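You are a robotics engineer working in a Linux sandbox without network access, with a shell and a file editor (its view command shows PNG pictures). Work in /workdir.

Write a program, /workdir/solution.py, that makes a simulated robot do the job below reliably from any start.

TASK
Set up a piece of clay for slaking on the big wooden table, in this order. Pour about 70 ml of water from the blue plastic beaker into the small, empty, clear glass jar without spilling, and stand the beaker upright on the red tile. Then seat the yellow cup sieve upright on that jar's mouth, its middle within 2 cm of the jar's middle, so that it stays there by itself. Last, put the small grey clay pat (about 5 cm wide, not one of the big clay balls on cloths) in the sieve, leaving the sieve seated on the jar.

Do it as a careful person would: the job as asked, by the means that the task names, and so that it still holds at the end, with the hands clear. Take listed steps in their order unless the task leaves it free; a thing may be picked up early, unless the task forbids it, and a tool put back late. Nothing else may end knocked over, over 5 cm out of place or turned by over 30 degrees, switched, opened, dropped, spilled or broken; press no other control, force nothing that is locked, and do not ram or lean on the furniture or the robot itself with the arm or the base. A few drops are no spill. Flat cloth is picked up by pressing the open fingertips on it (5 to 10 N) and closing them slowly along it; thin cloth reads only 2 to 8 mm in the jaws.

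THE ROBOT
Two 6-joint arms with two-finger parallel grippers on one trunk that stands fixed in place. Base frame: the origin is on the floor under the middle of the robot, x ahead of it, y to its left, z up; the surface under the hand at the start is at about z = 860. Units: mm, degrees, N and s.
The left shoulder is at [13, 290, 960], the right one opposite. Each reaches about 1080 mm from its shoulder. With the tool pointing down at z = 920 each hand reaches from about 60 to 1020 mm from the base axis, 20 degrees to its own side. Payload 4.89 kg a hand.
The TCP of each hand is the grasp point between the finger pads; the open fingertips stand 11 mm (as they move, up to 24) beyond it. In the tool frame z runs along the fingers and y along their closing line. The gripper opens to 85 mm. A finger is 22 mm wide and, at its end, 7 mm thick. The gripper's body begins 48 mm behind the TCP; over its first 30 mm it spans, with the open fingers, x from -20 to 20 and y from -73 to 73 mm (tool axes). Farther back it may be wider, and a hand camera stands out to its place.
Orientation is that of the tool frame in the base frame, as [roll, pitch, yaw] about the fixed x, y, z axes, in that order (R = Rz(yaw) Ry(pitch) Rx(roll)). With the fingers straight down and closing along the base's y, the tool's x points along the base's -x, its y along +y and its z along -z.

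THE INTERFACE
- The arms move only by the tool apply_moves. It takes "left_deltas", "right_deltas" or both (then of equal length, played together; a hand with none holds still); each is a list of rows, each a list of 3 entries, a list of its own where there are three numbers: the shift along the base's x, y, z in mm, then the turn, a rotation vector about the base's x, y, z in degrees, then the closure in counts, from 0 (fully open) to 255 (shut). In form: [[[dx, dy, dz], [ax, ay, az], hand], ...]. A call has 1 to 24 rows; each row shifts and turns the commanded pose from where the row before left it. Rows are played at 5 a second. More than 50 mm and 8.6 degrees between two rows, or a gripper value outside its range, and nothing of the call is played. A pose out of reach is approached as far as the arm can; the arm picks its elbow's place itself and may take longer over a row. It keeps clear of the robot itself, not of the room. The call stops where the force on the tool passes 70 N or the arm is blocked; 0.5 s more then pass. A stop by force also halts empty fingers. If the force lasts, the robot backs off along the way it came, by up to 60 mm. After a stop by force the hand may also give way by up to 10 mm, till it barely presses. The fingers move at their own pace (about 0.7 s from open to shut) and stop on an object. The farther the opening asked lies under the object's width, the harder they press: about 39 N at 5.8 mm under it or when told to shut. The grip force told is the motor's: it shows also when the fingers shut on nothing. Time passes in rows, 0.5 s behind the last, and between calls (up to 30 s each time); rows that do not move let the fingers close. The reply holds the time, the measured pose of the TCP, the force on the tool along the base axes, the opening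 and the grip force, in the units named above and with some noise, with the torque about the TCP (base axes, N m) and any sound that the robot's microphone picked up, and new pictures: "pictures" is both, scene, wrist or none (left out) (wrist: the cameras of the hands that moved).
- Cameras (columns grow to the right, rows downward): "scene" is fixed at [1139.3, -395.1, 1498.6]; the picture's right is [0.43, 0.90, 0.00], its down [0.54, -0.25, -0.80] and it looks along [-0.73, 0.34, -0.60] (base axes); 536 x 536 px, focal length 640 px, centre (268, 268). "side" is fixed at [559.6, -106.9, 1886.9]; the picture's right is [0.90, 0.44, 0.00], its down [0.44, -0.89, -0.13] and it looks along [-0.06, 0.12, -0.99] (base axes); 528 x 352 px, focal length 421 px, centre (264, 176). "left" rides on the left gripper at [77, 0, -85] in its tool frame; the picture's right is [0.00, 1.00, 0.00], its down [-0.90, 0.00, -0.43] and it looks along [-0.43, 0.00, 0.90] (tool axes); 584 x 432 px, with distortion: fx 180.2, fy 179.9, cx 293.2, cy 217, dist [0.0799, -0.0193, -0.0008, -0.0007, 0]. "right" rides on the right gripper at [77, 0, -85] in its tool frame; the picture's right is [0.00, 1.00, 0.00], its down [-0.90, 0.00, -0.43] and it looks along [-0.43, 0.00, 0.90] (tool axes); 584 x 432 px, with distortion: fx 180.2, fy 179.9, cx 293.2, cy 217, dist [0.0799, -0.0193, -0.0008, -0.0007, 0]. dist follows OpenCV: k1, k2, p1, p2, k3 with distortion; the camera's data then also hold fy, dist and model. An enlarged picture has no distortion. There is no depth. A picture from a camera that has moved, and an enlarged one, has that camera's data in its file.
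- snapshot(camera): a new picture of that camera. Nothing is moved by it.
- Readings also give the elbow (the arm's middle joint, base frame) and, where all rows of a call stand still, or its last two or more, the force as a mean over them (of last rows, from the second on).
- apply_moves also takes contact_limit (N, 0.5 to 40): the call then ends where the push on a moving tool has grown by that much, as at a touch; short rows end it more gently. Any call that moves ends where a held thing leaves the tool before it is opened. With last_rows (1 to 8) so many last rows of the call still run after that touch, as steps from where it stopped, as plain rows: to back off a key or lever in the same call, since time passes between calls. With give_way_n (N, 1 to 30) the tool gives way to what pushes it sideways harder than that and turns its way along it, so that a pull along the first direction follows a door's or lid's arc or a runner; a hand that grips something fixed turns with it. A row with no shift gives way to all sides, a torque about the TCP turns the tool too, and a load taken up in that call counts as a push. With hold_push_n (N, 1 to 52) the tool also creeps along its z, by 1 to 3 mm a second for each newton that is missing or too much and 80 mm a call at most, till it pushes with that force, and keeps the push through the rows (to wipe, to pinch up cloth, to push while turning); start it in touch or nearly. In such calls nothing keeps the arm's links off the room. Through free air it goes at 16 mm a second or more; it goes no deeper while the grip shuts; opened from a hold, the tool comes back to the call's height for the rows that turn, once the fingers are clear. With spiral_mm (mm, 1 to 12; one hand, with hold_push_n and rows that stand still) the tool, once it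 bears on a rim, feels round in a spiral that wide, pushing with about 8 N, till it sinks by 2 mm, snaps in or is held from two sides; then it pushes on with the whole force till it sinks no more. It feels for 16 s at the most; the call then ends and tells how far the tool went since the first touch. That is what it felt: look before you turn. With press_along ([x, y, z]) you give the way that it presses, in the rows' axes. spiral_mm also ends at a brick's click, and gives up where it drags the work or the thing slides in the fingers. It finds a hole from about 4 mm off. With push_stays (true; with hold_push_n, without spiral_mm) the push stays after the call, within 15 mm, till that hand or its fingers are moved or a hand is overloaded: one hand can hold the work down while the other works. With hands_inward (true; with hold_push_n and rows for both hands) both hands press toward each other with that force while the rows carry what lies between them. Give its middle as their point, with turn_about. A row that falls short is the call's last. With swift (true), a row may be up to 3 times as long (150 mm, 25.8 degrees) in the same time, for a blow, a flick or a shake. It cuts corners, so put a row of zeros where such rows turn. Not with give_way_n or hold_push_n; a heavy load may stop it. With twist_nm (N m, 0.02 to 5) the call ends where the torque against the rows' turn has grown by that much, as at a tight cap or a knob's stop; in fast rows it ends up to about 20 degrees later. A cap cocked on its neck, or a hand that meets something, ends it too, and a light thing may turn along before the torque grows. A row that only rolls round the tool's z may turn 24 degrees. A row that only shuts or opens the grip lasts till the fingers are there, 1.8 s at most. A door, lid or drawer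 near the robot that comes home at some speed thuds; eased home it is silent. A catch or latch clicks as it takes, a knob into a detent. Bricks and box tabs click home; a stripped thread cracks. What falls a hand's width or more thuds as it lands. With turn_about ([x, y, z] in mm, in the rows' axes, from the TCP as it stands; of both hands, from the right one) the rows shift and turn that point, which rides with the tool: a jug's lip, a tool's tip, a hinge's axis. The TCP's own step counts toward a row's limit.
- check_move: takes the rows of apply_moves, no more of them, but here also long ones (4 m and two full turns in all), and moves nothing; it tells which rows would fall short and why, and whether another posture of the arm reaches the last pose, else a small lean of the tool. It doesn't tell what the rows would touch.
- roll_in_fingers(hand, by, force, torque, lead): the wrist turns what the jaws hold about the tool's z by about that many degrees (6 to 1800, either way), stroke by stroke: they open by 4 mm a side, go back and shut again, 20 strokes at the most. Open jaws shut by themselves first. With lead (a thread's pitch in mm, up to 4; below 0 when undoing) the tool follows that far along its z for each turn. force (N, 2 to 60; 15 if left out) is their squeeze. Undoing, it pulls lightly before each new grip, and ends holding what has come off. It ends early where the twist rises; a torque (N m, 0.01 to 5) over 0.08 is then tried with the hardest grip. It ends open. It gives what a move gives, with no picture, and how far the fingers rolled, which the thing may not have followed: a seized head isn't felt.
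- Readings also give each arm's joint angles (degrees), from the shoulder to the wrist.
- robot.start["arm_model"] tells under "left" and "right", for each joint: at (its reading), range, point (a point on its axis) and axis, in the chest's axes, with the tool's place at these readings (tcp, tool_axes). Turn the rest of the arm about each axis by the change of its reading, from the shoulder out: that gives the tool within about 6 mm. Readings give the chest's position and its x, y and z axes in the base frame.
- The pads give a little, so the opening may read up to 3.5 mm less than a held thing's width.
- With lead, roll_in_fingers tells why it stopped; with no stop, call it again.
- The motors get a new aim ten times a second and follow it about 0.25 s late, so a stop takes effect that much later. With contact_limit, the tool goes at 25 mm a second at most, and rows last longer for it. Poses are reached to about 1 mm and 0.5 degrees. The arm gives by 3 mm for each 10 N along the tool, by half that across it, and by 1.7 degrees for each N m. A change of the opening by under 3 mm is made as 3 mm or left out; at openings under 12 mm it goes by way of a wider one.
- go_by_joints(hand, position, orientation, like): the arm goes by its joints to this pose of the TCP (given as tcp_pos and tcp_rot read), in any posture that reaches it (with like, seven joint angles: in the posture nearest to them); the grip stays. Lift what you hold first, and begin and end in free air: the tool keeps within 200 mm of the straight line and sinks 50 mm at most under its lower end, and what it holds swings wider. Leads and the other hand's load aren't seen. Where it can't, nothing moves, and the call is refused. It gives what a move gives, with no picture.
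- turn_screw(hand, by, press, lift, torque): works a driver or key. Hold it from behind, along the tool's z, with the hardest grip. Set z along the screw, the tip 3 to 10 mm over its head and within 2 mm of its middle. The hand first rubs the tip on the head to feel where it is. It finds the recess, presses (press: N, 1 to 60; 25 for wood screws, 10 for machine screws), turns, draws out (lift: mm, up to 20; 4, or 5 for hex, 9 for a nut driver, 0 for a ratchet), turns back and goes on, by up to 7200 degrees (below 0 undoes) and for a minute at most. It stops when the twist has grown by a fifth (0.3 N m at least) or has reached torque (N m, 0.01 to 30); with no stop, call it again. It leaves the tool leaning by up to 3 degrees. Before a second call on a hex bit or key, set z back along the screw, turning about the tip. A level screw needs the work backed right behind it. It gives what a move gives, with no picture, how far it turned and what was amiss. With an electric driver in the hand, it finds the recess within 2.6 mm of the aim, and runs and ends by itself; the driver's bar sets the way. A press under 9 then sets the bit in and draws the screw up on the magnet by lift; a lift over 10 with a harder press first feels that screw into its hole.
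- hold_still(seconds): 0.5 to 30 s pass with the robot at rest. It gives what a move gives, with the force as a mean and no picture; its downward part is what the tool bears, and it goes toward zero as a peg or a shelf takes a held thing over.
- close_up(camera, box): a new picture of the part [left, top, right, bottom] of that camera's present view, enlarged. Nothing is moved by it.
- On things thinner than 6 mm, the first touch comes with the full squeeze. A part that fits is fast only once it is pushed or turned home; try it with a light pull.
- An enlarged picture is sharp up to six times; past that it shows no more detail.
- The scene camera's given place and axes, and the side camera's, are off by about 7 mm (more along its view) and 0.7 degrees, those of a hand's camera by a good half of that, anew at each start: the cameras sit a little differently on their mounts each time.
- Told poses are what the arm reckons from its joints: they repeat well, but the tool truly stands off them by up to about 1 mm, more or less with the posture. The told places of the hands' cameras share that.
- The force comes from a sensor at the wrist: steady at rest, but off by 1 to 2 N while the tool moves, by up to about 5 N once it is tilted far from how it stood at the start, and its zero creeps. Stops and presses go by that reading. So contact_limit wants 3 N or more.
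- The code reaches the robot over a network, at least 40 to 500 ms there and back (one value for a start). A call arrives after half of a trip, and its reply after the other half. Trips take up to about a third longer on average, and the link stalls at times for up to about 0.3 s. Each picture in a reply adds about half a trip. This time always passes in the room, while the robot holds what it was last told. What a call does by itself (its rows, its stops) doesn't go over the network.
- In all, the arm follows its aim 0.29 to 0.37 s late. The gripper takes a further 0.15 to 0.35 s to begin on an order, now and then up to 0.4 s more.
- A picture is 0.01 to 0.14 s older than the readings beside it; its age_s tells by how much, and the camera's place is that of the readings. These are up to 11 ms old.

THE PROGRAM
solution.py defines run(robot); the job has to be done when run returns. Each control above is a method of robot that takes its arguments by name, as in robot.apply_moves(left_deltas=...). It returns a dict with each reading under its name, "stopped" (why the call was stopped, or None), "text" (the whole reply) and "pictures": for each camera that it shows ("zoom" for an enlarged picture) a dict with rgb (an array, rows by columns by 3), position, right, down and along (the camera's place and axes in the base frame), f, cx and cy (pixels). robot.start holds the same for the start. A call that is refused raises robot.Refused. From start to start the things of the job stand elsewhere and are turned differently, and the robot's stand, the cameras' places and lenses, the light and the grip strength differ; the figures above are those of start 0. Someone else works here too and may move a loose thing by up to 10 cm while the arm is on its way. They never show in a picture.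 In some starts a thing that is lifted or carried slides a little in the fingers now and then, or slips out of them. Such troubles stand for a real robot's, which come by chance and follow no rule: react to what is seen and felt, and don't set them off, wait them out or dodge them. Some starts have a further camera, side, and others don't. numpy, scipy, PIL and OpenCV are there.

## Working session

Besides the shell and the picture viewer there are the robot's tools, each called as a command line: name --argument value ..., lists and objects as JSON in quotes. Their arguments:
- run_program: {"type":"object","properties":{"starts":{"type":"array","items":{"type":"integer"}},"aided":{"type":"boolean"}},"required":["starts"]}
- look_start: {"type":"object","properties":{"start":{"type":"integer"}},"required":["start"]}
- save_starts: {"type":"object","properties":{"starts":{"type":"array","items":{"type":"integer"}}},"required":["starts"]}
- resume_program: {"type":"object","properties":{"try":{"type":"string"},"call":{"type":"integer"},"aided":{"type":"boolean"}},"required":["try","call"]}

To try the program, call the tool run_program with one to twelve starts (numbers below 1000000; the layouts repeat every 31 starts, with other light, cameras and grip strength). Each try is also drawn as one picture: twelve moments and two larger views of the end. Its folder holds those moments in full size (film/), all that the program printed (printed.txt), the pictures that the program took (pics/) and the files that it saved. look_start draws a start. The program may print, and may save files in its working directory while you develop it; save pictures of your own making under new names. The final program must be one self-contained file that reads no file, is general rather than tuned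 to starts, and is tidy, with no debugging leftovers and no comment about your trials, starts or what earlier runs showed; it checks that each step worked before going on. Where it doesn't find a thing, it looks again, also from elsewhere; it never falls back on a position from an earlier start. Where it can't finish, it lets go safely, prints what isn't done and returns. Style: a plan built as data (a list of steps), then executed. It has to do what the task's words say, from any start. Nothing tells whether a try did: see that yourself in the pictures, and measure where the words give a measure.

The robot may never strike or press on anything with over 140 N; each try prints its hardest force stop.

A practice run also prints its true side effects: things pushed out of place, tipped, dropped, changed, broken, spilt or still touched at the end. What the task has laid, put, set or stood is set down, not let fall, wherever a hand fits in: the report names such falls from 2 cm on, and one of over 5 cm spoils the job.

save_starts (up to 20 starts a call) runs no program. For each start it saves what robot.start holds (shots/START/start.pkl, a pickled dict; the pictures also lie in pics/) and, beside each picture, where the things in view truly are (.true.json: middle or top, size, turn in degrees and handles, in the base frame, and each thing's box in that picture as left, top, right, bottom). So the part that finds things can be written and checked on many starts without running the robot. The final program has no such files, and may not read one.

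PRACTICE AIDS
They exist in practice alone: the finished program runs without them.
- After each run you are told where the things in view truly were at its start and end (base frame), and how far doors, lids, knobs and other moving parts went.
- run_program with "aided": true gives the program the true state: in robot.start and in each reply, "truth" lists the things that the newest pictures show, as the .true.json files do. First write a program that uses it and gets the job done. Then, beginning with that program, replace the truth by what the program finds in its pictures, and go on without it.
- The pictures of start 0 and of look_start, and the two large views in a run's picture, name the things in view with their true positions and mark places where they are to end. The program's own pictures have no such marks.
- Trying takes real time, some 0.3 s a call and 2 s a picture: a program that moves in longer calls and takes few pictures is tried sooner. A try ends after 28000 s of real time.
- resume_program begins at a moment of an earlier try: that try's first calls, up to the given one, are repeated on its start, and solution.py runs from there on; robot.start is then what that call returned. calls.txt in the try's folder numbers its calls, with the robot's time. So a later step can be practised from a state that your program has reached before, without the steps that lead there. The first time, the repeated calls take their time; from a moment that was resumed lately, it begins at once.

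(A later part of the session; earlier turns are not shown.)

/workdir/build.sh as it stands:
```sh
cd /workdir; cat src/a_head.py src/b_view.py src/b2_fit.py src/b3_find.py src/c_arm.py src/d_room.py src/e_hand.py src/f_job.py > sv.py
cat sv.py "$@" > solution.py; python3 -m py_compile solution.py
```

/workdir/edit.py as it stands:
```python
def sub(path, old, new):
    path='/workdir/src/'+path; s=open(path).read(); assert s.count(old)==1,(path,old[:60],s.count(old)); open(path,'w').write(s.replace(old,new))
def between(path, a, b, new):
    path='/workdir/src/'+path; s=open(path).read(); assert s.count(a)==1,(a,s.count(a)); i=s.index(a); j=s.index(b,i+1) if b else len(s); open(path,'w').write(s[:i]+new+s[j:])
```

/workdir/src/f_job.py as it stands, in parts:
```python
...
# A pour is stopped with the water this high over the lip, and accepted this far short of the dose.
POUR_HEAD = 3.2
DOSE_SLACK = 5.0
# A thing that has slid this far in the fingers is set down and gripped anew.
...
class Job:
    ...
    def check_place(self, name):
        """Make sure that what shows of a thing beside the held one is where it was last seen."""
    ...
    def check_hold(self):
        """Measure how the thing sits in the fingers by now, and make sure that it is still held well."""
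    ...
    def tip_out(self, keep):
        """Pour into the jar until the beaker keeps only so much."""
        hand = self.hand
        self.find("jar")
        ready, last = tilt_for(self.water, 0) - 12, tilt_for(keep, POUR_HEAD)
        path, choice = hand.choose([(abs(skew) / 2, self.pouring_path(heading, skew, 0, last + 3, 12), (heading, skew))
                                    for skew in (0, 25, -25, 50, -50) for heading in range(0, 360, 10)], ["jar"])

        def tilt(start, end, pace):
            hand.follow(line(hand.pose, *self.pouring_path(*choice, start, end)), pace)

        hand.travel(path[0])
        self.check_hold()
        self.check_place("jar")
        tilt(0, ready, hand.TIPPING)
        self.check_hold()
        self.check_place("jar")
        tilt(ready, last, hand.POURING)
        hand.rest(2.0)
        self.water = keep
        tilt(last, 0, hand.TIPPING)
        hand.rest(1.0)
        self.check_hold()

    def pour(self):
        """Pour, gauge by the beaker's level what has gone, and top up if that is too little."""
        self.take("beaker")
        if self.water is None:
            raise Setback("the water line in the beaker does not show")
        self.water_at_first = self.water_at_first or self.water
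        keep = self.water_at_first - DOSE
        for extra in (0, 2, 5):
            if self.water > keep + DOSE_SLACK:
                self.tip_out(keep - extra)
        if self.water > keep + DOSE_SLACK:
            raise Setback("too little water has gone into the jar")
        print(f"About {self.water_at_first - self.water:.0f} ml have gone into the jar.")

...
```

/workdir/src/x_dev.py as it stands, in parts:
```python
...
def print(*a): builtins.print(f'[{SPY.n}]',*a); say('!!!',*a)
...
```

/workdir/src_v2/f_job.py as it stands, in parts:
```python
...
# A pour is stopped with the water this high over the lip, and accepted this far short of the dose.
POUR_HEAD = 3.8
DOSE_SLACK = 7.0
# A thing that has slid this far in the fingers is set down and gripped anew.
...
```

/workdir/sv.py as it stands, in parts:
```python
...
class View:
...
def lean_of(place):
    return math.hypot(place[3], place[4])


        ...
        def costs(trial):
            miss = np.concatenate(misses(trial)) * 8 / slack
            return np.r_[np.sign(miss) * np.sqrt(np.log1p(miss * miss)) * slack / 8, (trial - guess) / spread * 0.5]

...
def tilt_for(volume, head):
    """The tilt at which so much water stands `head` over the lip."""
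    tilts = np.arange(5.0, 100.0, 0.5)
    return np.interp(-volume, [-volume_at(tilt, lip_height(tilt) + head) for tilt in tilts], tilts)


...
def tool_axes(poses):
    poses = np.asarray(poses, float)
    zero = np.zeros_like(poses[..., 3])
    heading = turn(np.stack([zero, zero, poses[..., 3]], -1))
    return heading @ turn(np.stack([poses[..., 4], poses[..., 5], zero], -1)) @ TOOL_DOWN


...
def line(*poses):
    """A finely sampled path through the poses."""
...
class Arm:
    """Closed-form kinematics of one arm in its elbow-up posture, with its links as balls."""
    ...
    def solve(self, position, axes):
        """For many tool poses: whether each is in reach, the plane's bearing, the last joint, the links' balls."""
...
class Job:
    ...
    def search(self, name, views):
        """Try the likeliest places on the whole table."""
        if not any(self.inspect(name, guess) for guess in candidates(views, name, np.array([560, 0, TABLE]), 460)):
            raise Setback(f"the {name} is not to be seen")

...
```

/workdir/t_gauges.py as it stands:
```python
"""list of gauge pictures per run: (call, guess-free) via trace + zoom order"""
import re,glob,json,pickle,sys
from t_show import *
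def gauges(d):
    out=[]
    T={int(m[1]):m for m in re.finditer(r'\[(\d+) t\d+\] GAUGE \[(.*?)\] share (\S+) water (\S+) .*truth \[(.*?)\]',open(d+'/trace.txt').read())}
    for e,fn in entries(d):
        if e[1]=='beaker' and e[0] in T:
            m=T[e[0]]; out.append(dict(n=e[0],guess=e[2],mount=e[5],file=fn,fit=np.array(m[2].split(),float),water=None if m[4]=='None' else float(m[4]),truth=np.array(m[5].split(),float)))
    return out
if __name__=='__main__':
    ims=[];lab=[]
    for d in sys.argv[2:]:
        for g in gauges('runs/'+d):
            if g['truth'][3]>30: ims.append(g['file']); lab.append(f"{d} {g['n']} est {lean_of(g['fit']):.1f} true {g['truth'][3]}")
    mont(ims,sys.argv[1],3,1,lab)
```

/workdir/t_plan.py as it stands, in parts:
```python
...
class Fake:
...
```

```bash
cd /workdir; cat > t_pour.py <<'E'
from t_gauges import *
for d in sorted(glob.glob(sys.argv[1])):
    row=[]
    for l in open(d+'/trace.txt'):
        m=re.search(r'GAUGE \[(.*?)\] share (\S+) water (\S+) moved-in-hand \[(.*?)\] truth \[(.*?)\]',l)
        if m:
            p=np.array(m[1].split(),float); mv=np.array(m[4].split(),float); t=np.array(m[5].split(),float)
            row.append(m[3]+(f'({t[3]:.0f})' if t[3]>1 else '') if t[3]<20 else f'[guess {lean_of(p-mv):.1f} fit {lean_of(p):.1f} true {t[3]:.0f}]')
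        m=re.search(r'tip_out \[(.*?)\]',l)
        if m: row.append(f'|keep {m[1]}|')
        if 'About' in l: break
    print(d[9:],' '.join(row))
E
python3 t_pour.py 'runs/016*'
```

```text
start1 101.2 |keep 31.2| 100.9 101.0 [guess 51.8 fit 52.8 true 51] 43.2 |keep 29.2| 41.1 40.1 [guess 62.3 fit 59.6 true 62] 28.1(2)
start11 110.7 |keep 40.7| 111.4 111.2 [guess 49.8 fit 47.9 true 48] 42.8(2)
start2 119.5 |keep 49.5| 117.4 118.1 [guess 49.1 fit 50.1 true 49] 57.8 |keep 47.5| 55.7 54.5 [guess 59.2 fit 61.0 true 59] 55.8(3) |keep 44.5| 54.8 53.7 [guess 59.9 fit 61.9 true 60] 52.5(2)
start20 118.6 |keep 48.6| 117.7 117.2 [guess 49.1 fit 49.5 true 49] 54.3 |keep 46.6| 52.2 49.7 [guess 60.0 fit 60.0 true 60] 49.7
start24 110.7 |keep 40.7| 110.7 110.1(2) [guess 49.9 fit 50.7 true 50] 45.0
start25 123.7 |keep 53.7| 123.8 123.7 [guess 48.3 fit 48.6 true 48] 60.2 |keep 51.7| 58.4 57.4 [guess 58.6 fit 57.4 true 58] 47.8
start26 116.9 |keep 46.9| 115.5 116.2 [guess 49.3 fit 50.5 true 50] 55.8 |keep 44.9| 53.9 51.7 [guess 59.7 fit 59.7 true 60] 48.0
start27 117.5 |keep 47.5| 117.2 117.6 [guess 49.1 fit 49.6 true 49] 54.4 |keep 45.5| 53.0 52.0 [guess 59.8 fit 59.8 true 60] 44.2
start28 113.6 |keep 43.6| 111.6(3) 113.2(3) [guess 49.9 fit 50.7 true 50] 48.7(3) |keep 41.6| 46.8(2) 46.1 [guess 61.3 fit 61.3 true 62] 42.4 42.0 40.3
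start29 111.8 |keep 41.8| 112.3 112.2 [guess 49.9 fit 50.9 true 49] 54.1(2) |keep 39.8| 52.0 50.6 [guess 60.1 fit 60.1 true 60] 41.8
start30 107.8 |keep 37.8| 107.1 108.3 [guess 50.8 fit 50.8 true 51] 43.4 |keep 35.8| 41.7 39.2 [guess 62.0 fit 59.5 true 62] 29.9(2)
start7 100.8 |keep 30.8| 99.1 99.7 [guess 51.9 fit 52.1 true 52] 35.3
```

```bash
cd /workdir; python3 - <<'E'
from edit import sub,between
f='f_job.py'
sub(f,'POUR_HEAD = 3.2\nDOSE_SLACK = 5.0','POUR_HEAD = 3.8\nDOSE_SLACK = 8.0')
sub(f,'for extra in (0, 2, 5):','for extra in (0, 0, 3):')
sub(f,'ready, last = tilt_for(self.water, 0) - 12, tilt_for(keep, POUR_HEAD)','ready, last = min(tilt_for(self.water, 0) - 12, 36), tilt_for(keep, POUR_HEAD)')
sub(f,'''        tilt(0, ready, hand.TIPPING)
        self.check_hold()
        self.check_place("jar")
''','''        tilt(0, ready, hand.TIPPING)
        self.check_place("jar")
        self.check_hold()
''')
E
sh build.sh src/x_dev.py; sed -n '/take ..pat/,/sweep/p' runs/016_start26/trace.txt | cut -c1-200 | head -30; sed -n '/tip_out/,/About/p' runs/016_start28/trace.txt | cut -c1-190 | tail -42
```

```text
 > take ['pat'] [171 t246 real 858]
   choose right (60, (3.3333333333333335, (0, 0, 14), 15, 0, -10)) gap 34 [765. -16. 987.  60.  -0. -10.]
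   grip 80.0 -> 80.0 0.0 [ 0.  -0.2  0.6]
   [176 t253] pat stand share 0.94 at [774.3   1.9 860.   -0.   -0. ] guess-off [ 1. -0. -0.] ERR [ 0.3 -0.1  0. ] tilt 0.0
   [180 t257] pat stand share 0.99 at [774.1   1.9 860.   -0.   -0. ] guess-off [ 0. -0. -0.] ERR [ 0.1 -0.1  0. ] tilt 0.0
   feel left 1.1 force [-0.4 -0.2  0.6] pose [772.9   0.2 889.8  60.    0.1 -10.1]
   grip 0.0 -> 52.5 26.4 [0.  0.2 3.4]
 > find ['sieve'] [186 t266 real 909]
   choose right 225.0 gap 26 [806. -66. 972. 225.   0. -10.]
   [186] carry 169 mm, median foot 22 max 82, turn 165, gap 22
   [193 t280] sieve stand share 1.00 at [ 806.4 -165.6  918.     0.     0. ] guess-off [-0. -0.  0.] ERR [ 0.4  1.4 -0. ] tilt 0.0
 > set_down ['sieve'] [193 t280 real 945]
!!! Could not yet put the pat in the sieve: the right arm has no room for the move
 > recover [] [193 t280 real 949]
 > set_down [] [196 t287 real 966]
   choose right (330, 0) gap 30 [803. -46. 912. 330.   0. -10.]
   [196] carry 80 mm, median foot 22 max 81, turn 105, gap 25
   feel left 0.3 force [-0.3  0.1 -0.3] pose [802.5 -46.1 895.1 330.    0.5  -9.8]
   [200] stopped: stopped in row 10 (right hand): the force on the tool changed by as much as was asked; the [802.2, -46.2, 890.4]
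   feel left 6.3 force [-0.5 -0.2  0.9] pose [802.2 -46.2 890.4 330.    0.5  -9.8]
   grip 57.5 -> 58.2 0.1 [-0.1  0.4  0.5]
 > sweep [] [202 t305 real 1010]
 > take ['pat'] [219 t335 real 1086]
   choose left (135, (3.3333333333333335, (0, 0, 14), 15, 0, 10)) gap 34 [790. -33. 987. 135.   0.  10.]
   grip 80.0 -> 80.3 0.1 [-0.3  0.4  0.7]
   [224 t346] pat stand share 0.81 at [804.5 -46.3 860.   -0.    0. ] guess-off [-0. -1. -0.] ERR [0.5 0.7 0. ] tilt 0.0
   [228 t350] pat stand share 0.75 at [804.6 -46.2 860.   -0.    0. ] guess-off [-0. -0. -0.] ERR [0.6 0.8 0. ] tilt 0.0
   feel left 0.5 force [0.  0.5 0.5] pose [802.3 -44.6 888.7 135.4  -0.    9.7]
   grip 0.0 -> 52.5 26.9 [0.1 0.6 0.7]
 > find ['sieve'] [234 t359 real 1137]
   [68 t114] jar stand share 0.60 at [805.9 -15.5 860.    0.    0. ] guess-off [0. 1. 0.] ERR [-0.1 -0.5 -0. ] tilt 0.0
   [72 t119] GAUGE [ 823.5 -112.5  930.2  -50.    -8.6] share 0.98 water None moved-in-hand [ 0.2 -0.8  0.4 -0.8 -0.2] truth [816. -74. 886.  50.]
 > check_place ['jar'] [72 t119 real 318]
   shown [0.58]
   [75 t122] jar stand share 0.61 at [806. -15. 860.   0.   0.] guess-off [-0. -1.  0.] ERR [ 0.  0. -0.] tilt 0.0
   [82 t135] GAUGE [ 823.9 -118.4  882.1    2.8    0.6] share 1.00 water 48.7 moved-in-hand [-0.6  3.5  0.9  2.9  0.5] truth [ 824. -121.  879.    3.]
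 > tip_out [41.6] [82 t135 real 452]
 > find ['jar'] [82 t135 real 452]
   choose right 105.00000000000001 gap 61 [ 806. -235.  944.  105.   -0.  -53.]
   [82] carry 110 mm, median foot 22 max 22, turn 5, gap 35
   [86 t141] GAUGE [ 804.9 -230.   886.    -2.3   -0.9] share 0.99 water 46.8 moved-in-hand [ 0.8 -3.5  3.8 -2.2 -0.5] truth [ 803. -228.  883.    2.]
   [89 t144] jar stand share 0.78 at [806.  -13.9 860.   -0.    0. ] guess-off [ 0. -1.  0.] ERR [-0.   1.1 -0. ] tilt 0.0
   choose right (110, 0) gap 63 [ 845. -124.  940.  110.   -0.  -56.]
   [89] carry 122 mm, median foot 22 max 25, turn 5, gap 38
   [93 t150] GAUGE [ 844.  -116.7  882.4    0.4    0.2] share 0.99 water 46.1 moved-in-hand [ 0.5  0.3 -0.2  0.2 -0. ] truth [ 843. -117.  882.    0.]
 > check_place ['jar'] [93 t150 real 496]
   shown [0.61]
   [96 t152] jar stand share 0.51 at [806.4 -15.5 860.    0.    0. ] guess-off [-0.  1. -0.] ERR [ 0.4 -0.5 -0. ] tilt 0.0
   [100 t157] GAUGE [ 840.8 -111.4  936.3  -57.6  -20.9] share 0.97 water None moved-in-hand [-0.4 -0.2 -0.4 -0.   0. ] truth [825. -70. 887.  62.]
 > check_place ['jar'] [100 t157 real 524]
   shown [0.61]
   [103 t160] jar stand share 0.57 at [805.7 -14.3 860.    0.    0. ] guess-off [ 1. -1.  0.] ERR [-0.3  0.7 -0. ] tilt 0.0
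   [110 t172] GAUGE [ 842.5 -116.3  888.7    0.7    0.3] share 0.87 water 42.4 moved-in-hand [0.  0.9 7.1 0.8 0.2] truth [ 842. -117.  888.    1.]
!!! Could not yet pour 70 ml into the jar: the beaker has slid in the fingers
 > recover [] [110 t172 real 610]
   [114 t176] GAUGE [ 842.5 -116.1  888.6    0.8    0.3] share 0.86 water 42.0 moved-in-hand [-0.   0.1 -0.   0.1  0. ] truth [ 842. -117.  888.    1.]
 > set_down [] [114 t176 real 624]
   choose right (105, 0) gap 47 [ 844. -144.  934.  105.   -0.  -54.]
   [114] carry 26 mm, median foot 22 max 28, turn -5, gap 37
   feel left 0.7 force [-0.8  1.9 -0.6] pose [ 844.1 -143.9  917.4  104.7    0.   -54.1]
   [118] stopped: stopped in row 9 (right hand): the force on the tool changed by as much as was asked; the  [844.3, -143.4, 912.3]
   feel left 6.4 force [-1.5  2.6  1.4] pose [ 844.3 -143.4  912.3  105.3   -0.5  -54.7]
   grip 85.0 -> 85.1 0.1 [-1.   2.5  0.7]
 > take ['beaker'] [120 t191 real 664]
   choose right (105, (0, (-8, 0, 64), 0, 0, -50)) gap 67 [ 864. -218.  988.  105.    0.  -50.]
   grip 85.0 -> 85.1 0.0 [-0.6  1.9 -0.2]
   [125 t196] beaker stand share 0.89 at [ 842.7 -135.9  860.    -0.    -0. ] guess-off [-0. -0. -0.] ERR [0.7 0.1 0. ] tilt 0.0
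   [129 t200] beaker stand share 0.95 at [ 842.8 -136.1  860.     0.    -0. ] guess-off [-0.  0. -0.] ERR [ 0.8 -0.1  0. ] tilt 0.0
   feel left 0.6 force [-0.7  2.1  0.8] pose [ 844.3 -143.9  924.1  104.6    0.4  -50.1]
   grip 0.0 -> 74.9 32.4 [-0.3  1.8  0. ]
   [136 t210] GAUGE [ 844.3 -135.4  881.6    0.1   -0.5] share 0.97 water 40.3 moved-in-hand [ 0.1 -0.1  0.  -0.1 -0. ] truth [ 843. -136.  881.    1.]
!!! About 73 ml have gone into the jar.
```

```bash
cd /workdir; cat > t_x.py <<'E'
from t_plan import *
r=Fake(26); arm=Arm(r.start,'right')
for z in (912,972,990,1000,1016,1030,1060):
    p=np.array([[806,-66,z,225,0,-10.]]); o=arm.solve(p[:,:3],tool_axes(p)); print(z,o[0],o[2].round())
for h in range(0,360,30):
    p=np.array([[806,-165,1016,h,0,-10.]]); print(h,arm.solve(p[:,:3],tool_axes(p))[0],end='; ')
E
python3 t_x.py
```

```text
912 [ True] [-27.]
972 [ True] [-27.]
990 [ True] [-27.]
1000 [ True] [-27.]
1016 [False] [-27.]
1030 [False] [-27.]
1060 [False] [-27.]
0 [False]; 30 [ True]; 60 [ True]; 90 [ True]; 120 [ True]; 150 [ True]; 180 [ True]; 210 [ True]; 240 [ True]; 270 [ True]; 300 [ True]; 330 [ True]; 
```

```bash
cd /workdir; python3 - <<'E'
from edit import sub,between
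f='f_job.py'
between(f,'''        return [(costs[k], line(pose, np.r_[pose[:2], low, pose[3:]])''','''    def inspect''','''        options = []
        for k in np.argsort(costs)[:500]:
            if hidden[k] < 0.25:
                pose = hand.arm.pose(poses[k, :3], *poses[k, 3:])
                headroom = [np.r_[pose[:2], low + rise, pose[3:]] for rise in (0, 115)]
                options.append((costs[k], line(pose, *headroom), pose[3]))
        return options

''')
E
sh build.sh src/x_dev.py; (timeout 560 python3 t_plan.py $(seq 0 15) > v/p1.txt 2>&1 &) ; timeout 560 python3 t_plan.py $(seq 16 30) > v/p2.txt 2>&1; sleep 25; cat v/p1.txt v/p2.txt | grep -c "All steps"; cat v/p1.txt v/p2.txt | grep -E "arm has|Not done|Error" | cut -c1-300; cat v/p1.txt v/p2.txt | grep -oE "z[0-9]+/" | sort | uniq -c
```

```text
31
11  19s rows 652 . . j0.7 j0.5 !About 70 ml have gone into the jar.! . . t0.0 . . j0.4 !put the pat in the sieve: the right arm has no room for the move! . [189 z127/127 t0 g31] s0.6 !All steps are done.!
     22 z127/
      6 z47/
```

run_program --starts '[0,26,41,42,43,44,45,46,47,48,49,50]' --aided true

```text
start 0: the program ran to its end; ended at 363 s after 208 calls; force stops 0; side effects: none; picture: runs/017_start0/film.png
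truly, at the start (base frame, mm): empty casting beaker middle [579.0, -122.0, 910.0], turned 37.0 degrees; slip jar middle [806.0, -115.0, 889.0], turned 180.0 degrees; glazed tile middle [301.0, -156.0, 864.0], turned 97.0 degrees; cup sieve middle [450.0, 100.0, 883.0], turned 180.0 degrees; clay pat middle [689.0, -61.0, 874.0], turned 157.0 degrees; clay ball middle [561.0, -514.0, 958.0]; calico cloth middle [569.0, -510.0, 921.0], its own corners [[753.0, -459.0, 911.0], [518.0, -331.0, 915.0], [406.0, -552.0, 882.0], [622.0, -666.0, 876.0]], 100% lying open; window side turntable plate middle [578.0, -494.0, 911.0], turned to 0.0 degrees (shut 0.0, open 360.0); window side turntable middle [578.0, -494.0, 879.0], turned 180.0 degrees
truly, at the end (base frame, mm): empty casting beaker middle [300.0, -155.0, 919.0], turned 172.0 degrees; slip jar middle [806.0, -115.0, 889.0], turned 180.0 degrees; glazed tile middle [301.0, -156.0, 864.0], turned 97.0 degrees; cup sieve middle [805.0, -116.0, 941.0], turned 149.0 degrees; clay pat middle [804.0, -123.0, 936.0], turned 175.0 degrees; bisque bowl middle [350.0, 650.0, 891.0], turned 160.0 degrees; paint palette middle [370.0, 500.0, 867.0], turned -156.0 degrees; paint brush middle [370.0, 760.0, 864.0], turned -171.0 degrees; underglaze pen middle [370.0, 785.0, 864.0], turned 179.0 degrees
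truly, parts that move: window side turntable plate turns from 0 (shut) to 360 (open) degrees: 0 at the start, 0 to 0 on the way, 0 at the end
[81] About 68 ml have gone into the jar.
[153] MOVED pat [689. -61. 860.   0.] -> [628. -70. 860.   0.] tcp [686.5, -54.9, 917.8]
[154] MOVED pat [628. -70. 860.   0.] -> [600. -75. 860.   0.] tcp [687.8, -58.5, 889.2]
[158] Could not yet put the pat in the sieve: the pat is not in the fingers
[208] All steps are done.
[208] real 986 cpu 39

start 26: the program ran to its end; ended at 298 s after 203 calls; force stops 0; side effects: none; picture: runs/017_start26/film.png
truly, at the start (base frame, mm): empty casting beaker middle [425.0, -214.0, 910.0], turned 123.0 degrees; slip jar middle [805.0, -165.0, 889.0], turned 180.0 degrees; glazed tile middle [257.0, 11.0, 864.0], turned 39.0 degrees; cup sieve middle [450.0, 50.0, 883.0], turned 180.0 degrees; clay pat middle [774.0, 2.0, 874.0], turned 52.0 degrees; paint palette middle [370.0, 450.0, 867.0], turned -156.0 degrees
truly, at the end (base frame, mm): empty casting beaker middle [257.0, 12.0, 919.0], turned 168.0 degrees; slip jar middle [806.0, -165.0, 889.0], turned 180.0 degrees; glazed tile middle [257.0, 11.0, 864.0], turned 39.0 degrees; cup sieve middle [806.0, -166.0, 941.0], turned 17.0 degrees; clay pat middle [811.0, -171.0, 936.0], turned 27.0 degrees; bisque bowl middle [350.0, 600.0, 891.0], turned 160.0 degrees; paint brush middle [370.0, 710.0, 864.0], turned -171.0 degrees; underglaze pen middle [370.0, 735.0, 864.0], turned 179.0 degrees; paint palette middle [370.0, 450.0, 867.0], turned -156.0 degrees
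truly, parts that move: window side turntable plate turns from 0 (shut) to 360 (open) degrees: 0 at the start, 0 to 0 on the way, 0 at the end
[80] About 69 ml have gone into the jar.
[109] MOVED sieve [450.  50. 860.   0.] -> [391.  19. 860.   0.] tcp [488.0, 11.2, 944.7]
[203] All steps are done.
[203] real 974 cpu 43

start 41: the program ran to its end; ended at 272 s after 187 calls; force stops 0; side effects: none; picture: runs/017_start41/film.png
truly, at the start (base frame, mm): empty casting beaker middle [367.0, -173.0, 910.0], turned 110.0 degrees; slip jar middle [806.0, -15.0, 889.0], turned 180.0 degrees; glazed tile middle [396.0, -45.0, 864.0], turned -45.0 degrees; cup sieve middle [450.0, 200.0, 883.0], turned 180.0 degrees; clay pat middle [602.0, 77.0, 874.0], turned 86.0 degrees; clay ball middle [561.0, -414.0, 958.0]; window side turntable plate middle [578.0, -394.0, 911.0], turned to 0.0 degrees (shut 0.0, open 360.0); calico cloth middle [569.0, -410.0, 921.0], its own corners [[753.0, -359.0, 911.0], [518.0, -231.0, 915.0], [406.0, -452.0, 882.0], [622.0, -566.0, 876.0]], 100% lying open; window side turntable middle [578.0, -394.0, 879.0], turned 180.0 degrees
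truly, at the end (base frame, mm): empty casting beaker middle [396.0, -45.0, 919.0], turned -175.0 degrees; slip jar middle [806.0, -15.0, 889.0], turned 180.0 degrees; glazed tile middle [396.0, -45.0, 864.0], turned -45.0 degrees; cup sieve middle [808.0, -17.0, 941.0], turned 24.0 degrees; clay pat middle [816.0, -19.0, 936.0], turned 165.0 degrees; paint palette middle [370.0, 600.0, 867.0], turned -156.0 degrees; bisque bowl middle [350.0, 750.0, 891.0], turned 160.0 degrees
truly, parts that move: window side turntable plate turns from 0 (shut) to 360 (open) degrees: 0 at the start, 0 to 0 on the way, 0 at the end
[81] About 67 ml have gone into the jar.
[187] All steps are done.
[187] real 824 cpu 36

start 42: the program ran to its end; ended at 329 s after 217 calls; force stops 0; side effects: none; picture: runs/017_start42/film.png
truly, at the start (base frame, mm): empty casting beaker middle [607.0, -214.0, 910.0], turned -128.0 degrees; slip jar middle [806.0, -115.0, 889.0], turned 180.0 degrees; glazed tile middle [259.0, -170.0, 864.0], turned -34.0 degrees; cup sieve middle [450.0, 100.0, 883.0], turned 180.0 degrees; clay pat middle [843.0, -28.0, 874.0], turned 148.0 degrees; clay ball middle [561.0, -514.0, 958.0]; window side turntable plate middle [578.0, -494.0, 911.0], turned to 0.0 degrees (shut 0.0, open 360.0); calico cloth middle [569.0, -510.0, 921.0], its own corners [[753.0, -459.0, 911.0], [518.0, -331.0, 915.0], [406.0, -552.0, 882.0], [622.0, -666.0, 876.0]], 100% lying open; window side turntable middle [578.0, -494.0, 879.0], turned 180.0 degrees
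truly, at the end (base frame, mm): empty casting beaker middle [259.0, -170.0, 919.0], turned -155.0 degrees; slip jar middle [806.0, -115.0, 889.0], turned 180.0 degrees; glazed tile middle [259.0, -170.0, 864.0], turned -34.0 degrees; cup sieve middle [803.0, -115.0, 941.0], turned 100.0 degrees; clay pat middle [808.0, -114.0, 936.0], turned -180.0 degrees; clay ball middle [561.0, -514.0, 958.0]; calico cloth middle [569.0, -510.0, 921.0], its own corners [[753.0, -459.0, 911.0], [518.0, -331.0, 915.0], [406.0, -552.0, 882.0], [622.0, -666.0, 876.0]], 100% lying open; window side turntable plate middle [578.0, -494.0, 911.0], turned to 0.0 degrees (shut 0.0, open 360.0); window side turntable middle [578.0, -494.0, 879.0], turned 180.0 degrees
truly, parts that move: window side turntable plate turns from 0 (shut) to 360 (open) degrees: 0 at the start, 0 to 0 on the way, 0 at the end
[80] About 67 ml have gone into the jar.
[109] MOVED sieve [450. 100. 860.   0.] -> [532. 133. 860.   0.] tcp [410.7, 62.7, 944.8]
[157] Could not yet put the pat in the sieve: the right arm has no room for the move
[217] All steps are done.
[217] real 1008 cpu 43

start 43: the program ran to its end; ended at 323 s after 187 calls; force stops 0; side effects: none; picture: runs/017_start43/film.png
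truly, at the start (base frame, mm): empty casting beaker middle [511.0, -224.0, 910.0], turned -137.0 degrees; slip jar middle [806.0, -115.0, 889.0], turned 180.0 degrees; glazed tile middle [251.0, -142.0, 864.0], turned 172.0 degrees; cup sieve middle [450.0, 100.0, 883.0], turned 180.0 degrees; clay pat middle [582.0, 209.0, 874.0], turned 166.0 degrees; clay ball middle [561.0, -514.0, 958.0]; window side turntable plate middle [578.0, -494.0, 911.0], turned to 0.0 degrees (shut 0.0, open 360.0); calico cloth middle [569.0, -510.0, 921.0], its own corners [[753.0, -459.0, 911.0], [518.0, -331.0, 915.0], [406.0, -552.0, 882.0], [622.0, -666.0, 876.0]], 100% lying open; window side turntable middle [578.0, -494.0, 879.0], turned 180.0 degrees
truly, at the end (base frame, mm): empty casting beaker middle [251.0, -143.0, 919.0], turned 179.0 degrees; slip jar middle [806.0, -115.0, 889.0], turned 180.0 degrees; glazed tile middle [251.0, -142.0, 864.0], turned 172.0 degrees; cup sieve middle [807.0, -117.0, 941.0], turned 126.0 degrees; clay pat middle [810.0, -117.0, 936.0], turned 156.0 degrees; bisque bowl middle [350.0, 650.0, 891.0], turned 160.0 degrees; paint palette middle [370.0, 500.0, 867.0], turned -156.0 degrees; paint brush middle [370.0, 760.0, 864.0], turned -171.0 degrees; underglaze pen middle [370.0, 785.0, 864.0], turned 179.0 degrees
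truly, parts that move: window side turntable plate turns from 0 (shut) to 360 (open) degrees: 0 at the start, 0 to 0 on the way, 0 at the end
[80] About 70 ml have gone into the jar.
[187] All steps are done.
[187] real 895 cpu 37

start 44: the program ran to its end; ended at 312 s after 187 calls; force stops 0; side effects: none; picture: runs/017_start44/film.png
truly, at the start (base frame, mm): empty casting beaker middle [345.0, -203.0, 910.0], turned 75.0 degrees; slip jar middle [806.0, -115.0, 889.0], turned 180.0 degrees; glazed tile middle [304.0, 124.0, 864.0], turned 163.0 degrees; cup sieve middle [450.0, 100.0, 883.0], turned 180.0 degrees; clay pat middle [810.0, 25.0, 874.0], turned 100.0 degrees; clay ball middle [561.0, -514.0, 958.0]; window side turntable plate middle [578.0, -494.0, 911.0], turned to 0.0 degrees (shut 0.0, open 360.0); calico cloth middle [569.0, -510.0, 921.0], its own corners [[753.0, -459.0, 911.0], [518.0, -331.0, 915.0], [406.0, -552.0, 882.0], [622.0, -666.0, 876.0]], 100% lying open; window side turntable middle [578.0, -494.0, 879.0], turned 180.0 degrees
truly, at the end (base frame, mm): empty casting beaker middle [304.0, 124.0, 919.0], turned 120.0 degrees; slip jar middle [806.0, -115.0, 889.0], turned 180.0 degrees; glazed tile middle [304.0, 124.0, 864.0], turned 163.0 degrees; cup sieve middle [806.0, -116.0, 941.0], turned 38.0 degrees; clay pat middle [811.0, -119.0, 936.0], turned 131.0 degrees; bisque bowl middle [350.0, 650.0, 891.0], turned 160.0 degrees; paint palette middle [370.0, 500.0, 867.0], turned -156.0 degrees; paint brush middle [370.0, 760.0, 864.0], turned -171.0 degrees; underglaze pen middle [370.0, 785.0, 864.0], turned 179.0 degrees
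truly, parts that move: window side turntable plate turns from 0 (shut) to 360 (open) degrees: 0 at the start, 0 to 0 on the way, 0 at the end
[81] About 66 ml have gone into the jar.
[187] All steps are done.
[187] real 949 cpu 36

start 45: the program ran to its end; ended at 328 s after 188 calls; force stops 0; side effects: none; picture: runs/017_start45/film.png
truly, at the start (base frame, mm): empty casting beaker middle [306.0, 44.0, 910.0], turned 169.0 degrees; slip jar middle [806.0, -115.0, 889.0], turned 180.0 degrees; glazed tile middle [327.0, 178.0, 864.0], turned 139.0 degrees; cup sieve middle [450.0, 100.0, 883.0], turned 180.0 degrees; clay pat middle [653.0, -173.0, 874.0], turned 146.0 degrees; clay ball middle [561.0, -514.0, 958.0]
truly, at the end (base frame, mm): empty casting beaker middle [328.0, 178.0, 919.0], turned -119.0 degrees; slip jar middle [806.0, -115.0, 889.0], turned -180.0 degrees; glazed tile middle [327.0, 178.0, 864.0], turned 139.0 degrees; cup sieve middle [803.0, -115.0, 941.0], turned 38.0 degrees; clay pat middle [800.0, -117.0, 936.0], turned -155.0 degrees; bisque bowl middle [350.0, 650.0, 891.0], turned 160.0 degrees; paint palette middle [370.0, 500.0, 867.0], turned -156.0 degrees; paint brush middle [370.0, 760.0, 864.0], turned -171.0 degrees; underglaze pen middle [370.0, 785.0, 864.0], turned 179.0 degrees
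truly, parts that move: window side turntable plate turns from 0 (shut) to 360 (open) degrees: 0 at the start, 0 to 0 on the way, 0 at the end
[81] About 69 ml have gone into the jar.
[188] All steps are done.
[188] real 959 cpu 36

start 46: the program ran to its end; ended at 396 s after 230 calls; force stops 0; side effects: none; picture: runs/017_start46/film.png
truly, at the start (base frame, mm): empty casting beaker middle [684.0, -41.0, 910.0], turned -119.0 degrees; slip jar middle [806.0, -15.0, 889.0], turned 180.0 degrees; glazed tile middle [279.0, -135.0, 864.0], turned 124.0 degrees; cup sieve middle [450.0, 200.0, 883.0], turned 180.0 degrees; clay pat middle [546.0, 37.0, 874.0], turned -138.0 degrees; clay ball middle [561.0, -414.0, 958.0]; window side turntable plate middle [578.0, -394.0, 911.0], turned to 0.0 degrees (shut 0.0, open 360.0); calico cloth middle [569.0, -410.0, 921.0], its own corners [[753.0, -359.0, 911.0], [518.0, -231.0, 915.0], [406.0, -452.0, 882.0], [622.0, -566.0, 876.0]], 100% lying open
truly, at the end (base frame, mm): empty casting beaker middle [280.0, -135.0, 919.0], turned -150.0 degrees; slip jar middle [806.0, -15.0, 889.0], turned 180.0 degrees; glazed tile middle [279.0, -135.0, 864.0], turned 124.0 degrees; cup sieve middle [806.0, -16.0, 941.0], turned -8.0 degrees; clay pat middle [804.0, -11.0, 936.0], turned 122.0 degrees; paint palette middle [370.0, 600.0, 867.0], turned -156.0 degrees; bisque bowl middle [350.0, 750.0, 891.0], turned 160.0 degrees
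truly, parts that move: window side turntable plate turns from 0 (shut) to 360 (open) degrees: 0 at the start, 0 to 0 on the way, 0 at the end
[108] About 65 ml have gone into the jar.
[137] MOVED sieve [450. 200. 860.   0.] -> [399. 185. 860.   0.] tcp [397.9, 213.5, 944.9]
[230] All steps are done.
[230] real 1118 cpu 44

start 47: the program ran to its end; ended at 279 s after 186 calls; force stops 0; side effects: none; picture: runs/017_start47/film.png
truly, at the start (base frame, mm): empty casting beaker middle [313.0, -196.0, 910.0], turned 157.0 degrees; slip jar middle [806.0, -115.0, 889.0], turned 180.0 degrees; glazed tile middle [278.0, 145.0, 864.0], turned 82.0 degrees; cup sieve middle [450.0, 100.0, 883.0], turned 180.0 degrees; clay pat middle [425.0, -31.0, 874.0], turned -61.0 degrees; paint palette middle [370.0, 500.0, 867.0], turned -156.0 degrees
truly, at the end (base frame, mm): empty casting beaker middle [278.0, 145.0, 919.0], turned 131.0 degrees; slip jar middle [806.0, -115.0, 889.0], turned 180.0 degrees; glazed tile middle [278.0, 145.0, 864.0], turned 82.0 degrees; cup sieve middle [807.0, -114.0, 941.0], turned -54.0 degrees; clay pat middle [802.0, -119.0, 936.0], turned -109.0 degrees; bisque bowl middle [350.0, 650.0, 891.0], turned 160.0 degrees; paint palette middle [370.0, 500.0, 867.0], turned -156.0 degrees; paint brush middle [370.0, 760.0, 864.0], turned -171.0 degrees; underglaze pen middle [370.0, 785.0, 864.0], turned 179.0 degrees
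truly, parts that move: window side turntable plate turns from 0 (shut) to 360 (open) degrees: 0 at the start, 0 to 0 on the way, 0 at the end
[80] About 68 ml have gone into the jar.
[186] All steps are done.
[186] real 885 cpu 38

start 48: the program ran to its end; ended at 274 s after 187 calls; force stops 0; side effects: none; picture: runs/017_start48/film.png
truly, at the start (base frame, mm): empty casting beaker middle [561.0, -176.0, 910.0], turned -8.0 degrees; slip jar middle [806.0, -65.0, 889.0], turned 180.0 degrees; glazed tile middle [234.0, -188.0, 864.0], turned 144.0 degrees; cup sieve middle [450.0, 150.0, 883.0], turned 180.0 degrees; clay pat middle [568.0, 206.0, 874.0], turned 156.0 degrees; clay ball middle [561.0, -464.0, 958.0]
truly, at the end (base frame, mm): empty casting beaker middle [234.0, -188.0, 919.0], turned -23.0 degrees; slip jar middle [806.0, -65.0, 889.0], turned 180.0 degrees; glazed tile middle [234.0, -188.0, 864.0], turned 144.0 degrees; cup sieve middle [806.0, -65.0, 941.0], turned 105.0 degrees; clay pat middle [807.0, -67.0, 936.0], turned -83.0 degrees; bisque bowl middle [350.0, 700.0, 891.0], turned 160.0 degrees; paint palette middle [370.0, 550.0, 867.0], turned -156.0 degrees; paint brush middle [370.0, 810.0, 864.0], turned -171.0 degrees; underglaze pen middle [370.0, 835.0, 864.0], turned 179.0 degrees
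truly, parts that move: window side turntable plate turns from 0 (shut) to 360 (open) degrees: 0 at the start, 0 to 0 on the way, 0 at the end
[80] About 71 ml have gone into the jar.
[187] All steps are done.
[187] real 828 cpu 37

start 49: the program ran to its end; ended at 363 s after 247 calls; force stops 0; side effects: none; picture: runs/017_start49/film.png
truly, at the start (base frame, mm): empty casting beaker middle [531.0, -81.0, 910.0], turned 94.0 degrees; slip jar middle [806.0, -115.0, 889.0], turned 180.0 degrees; glazed tile middle [326.0, 60.0, 864.0], turned 25.0 degrees; cup sieve middle [450.0, 100.0, 883.0], turned 180.0 degrees; clay pat middle [578.0, 15.0, 874.0], turned -117.0 degrees; clay ball middle [561.0, -514.0, 958.0]; window side turntable plate middle [578.0, -494.0, 911.0], turned to 0.0 degrees (shut 0.0, open 360.0); calico cloth middle [569.0, -510.0, 921.0], its own corners [[753.0, -459.0, 911.0], [518.0, -331.0, 915.0], [406.0, -552.0, 882.0], [622.0, -666.0, 876.0]], 100% lying open; window side turntable middle [578.0, -494.0, 879.0], turned 180.0 degrees
truly, at the end (base frame, mm): empty casting beaker middle [327.0, 61.0, 919.0], turned -150.0 degrees; slip jar middle [806.0, -115.0, 889.0], turned 180.0 degrees; glazed tile middle [326.0, 60.0, 864.0], turned 25.0 degrees; cup sieve middle [802.0, -117.0, 941.0], turned -68.0 degrees; clay pat middle [796.0, -121.0, 936.0], turned 120.0 degrees; bisque bowl middle [350.0, 650.0, 891.0], turned 160.0 degrees; paint palette middle [370.0, 500.0, 867.0], turned -156.0 degrees; paint brush middle [370.0, 760.0, 864.0], turned -171.0 degrees; underglaze pen middle [370.0, 785.0, 864.0], turned 179.0 degrees
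truly, parts that move: window side turntable plate turns from 0 (shut) to 360 (open) degrees: 0 at the start, 0 to 0 on the way, 0 at the end
[57] Could not yet pour 70 ml into the jar: the beaker has slid in the fingers
[111] About 67 ml have gone into the jar.
[118] Could not yet stand the beaker on the tile: the beaker has slid in the fingers
[247] All steps are done.
[247] real 1069 cpu 42

start 50: the program ran to its end; ended at 286 s after 186 calls; force stops 0; side effects: none; picture: runs/017_start50/film.png
truly, at the start (base frame, mm): empty casting beaker middle [620.0, -133.0, 910.0], turned 15.0 degrees; slip jar middle [806.0, -115.0, 889.0], turned 180.0 degrees; glazed tile middle [476.0, -94.0, 864.0], turned -47.0 degrees; cup sieve middle [450.0, 100.0, 883.0], turned 180.0 degrees; clay pat middle [658.0, 199.0, 874.0], turned -79.0 degrees; clay ball middle [561.0, -514.0, 958.0]; window side turntable plate middle [578.0, -494.0, 911.0], turned to 0.0 degrees (shut 0.0, open 360.0); calico cloth middle [569.0, -510.0, 921.0], its own corners [[753.0, -459.0, 911.0], [518.0, -331.0, 915.0], [406.0, -552.0, 882.0], [622.0, -666.0, 876.0]], 100% lying open; window side turntable middle [578.0, -494.0, 879.0], turned 180.0 degrees
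truly, at the end (base frame, mm): empty casting beaker middle [477.0, -94.0, 919.0], turned 1.0 degrees; slip jar middle [806.0, -115.0, 889.0], turned 180.0 degrees; glazed tile middle [476.0, -94.0, 864.0], turned -47.0 degrees; cup sieve middle [808.0, -115.0, 941.0], turned 106.0 degrees; clay pat middle [810.0, -115.0, 936.0], turned 118.0 degrees; bisque bowl middle [350.0, 650.0, 891.0], turned 160.0 degrees; paint palette middle [370.0, 500.0, 867.0], turned -156.0 degrees; paint brush middle [370.0, 760.0, 864.0], turned -171.0 degrees; underglaze pen middle [370.0, 785.0, 864.0], turned 179.0 degrees
truly, parts that move: window side turntable plate turns from 0 (shut) to 360 (open) degrees: 0 at the start, 0 to 0 on the way, 0 at the end
[80] About 73 ml have gone into the jar.
[186] All steps are done.
[186] real 898 cpu 37
```

```bash
cd /workdir; python3 t_pour.py 'runs/017*'; grep -h "stopped" runs/017*/trace.txt | cut -c1-90 | sed -E 's/\[[0-9]+\]//; s/row [0-9]+/row N/' | sort | uniq -c; grep -h "feel left" runs/01[5-7]*/trace.txt | awk '{print int($3)}' | sort -n | uniq -c | tr '\n' ' '
```

```text
start0 109.8 |keep 39.8| 106.9 108.4 [guess 35.9 fit 36.0 true 36] 41.4
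start26 117.0 |keep 47.0| 115.8 116.4 [guess 36.0 fit 36.1 true 36] 47.7
start41 115.4 |keep 45.4| 113.8 114.5 [guess 35.6 fit 35.6 true 36] 48.0
start42 103.2 |keep 33.2| 103.8 103.8 [guess 36.0 fit 35.8 true 36] 36.0
start43 103.5 |keep 33.5| 103.8 103.6 [guess 35.7 fit 35.6 true 35] 33.4
start44 121.7 |keep 51.7| 119.0 120.2 [guess 36.1 fit 36.1 true 36] 55.3
start45 119.8 |keep 49.8| 117.7 117.6 [guess 36.4 fit 36.5 true 36] 51.1(2)
start46 96.4 |keep 26.4| 96.7 97.5 [guess 35.9 fit 36.0 true 36] 47.8(5) |keep 26.4| 48.2(4) 44.3 [guess 36.0 fit 36.3 true 36] 31.4(4)
start47 109.0 |keep 39.0| 109.4 109.0 [guess 35.8 fit 35.7 true 36] 40.9
start48 121.0 |keep 51.0| 120.9 121.1 [guess 35.9 fit 35.7 true 36] 50.4
start49 98.7 |keep 28.7| 99.6(7) 99.0(7) 96.2 |keep 28.7| 96.2 97.0 [guess 35.7 fit 35.6 true 36] 31.9(3)
start50 118.9 |keep 48.9| 118.7 118.7 [guess 35.6 fit 35.1 true 35] 45.9
     13     stopped: stopped in row N (right hand): the force on the tool changed by as much
      6     stopped: stopped in row N (right hand): the force on the tool changed by as much 
      7     stopped: stopped in row N (right hand): the force on the tool changed by as much a
    178 0      33 1       1 2       2 3      15 4      25 5      23 6       3 7       1 8 
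```

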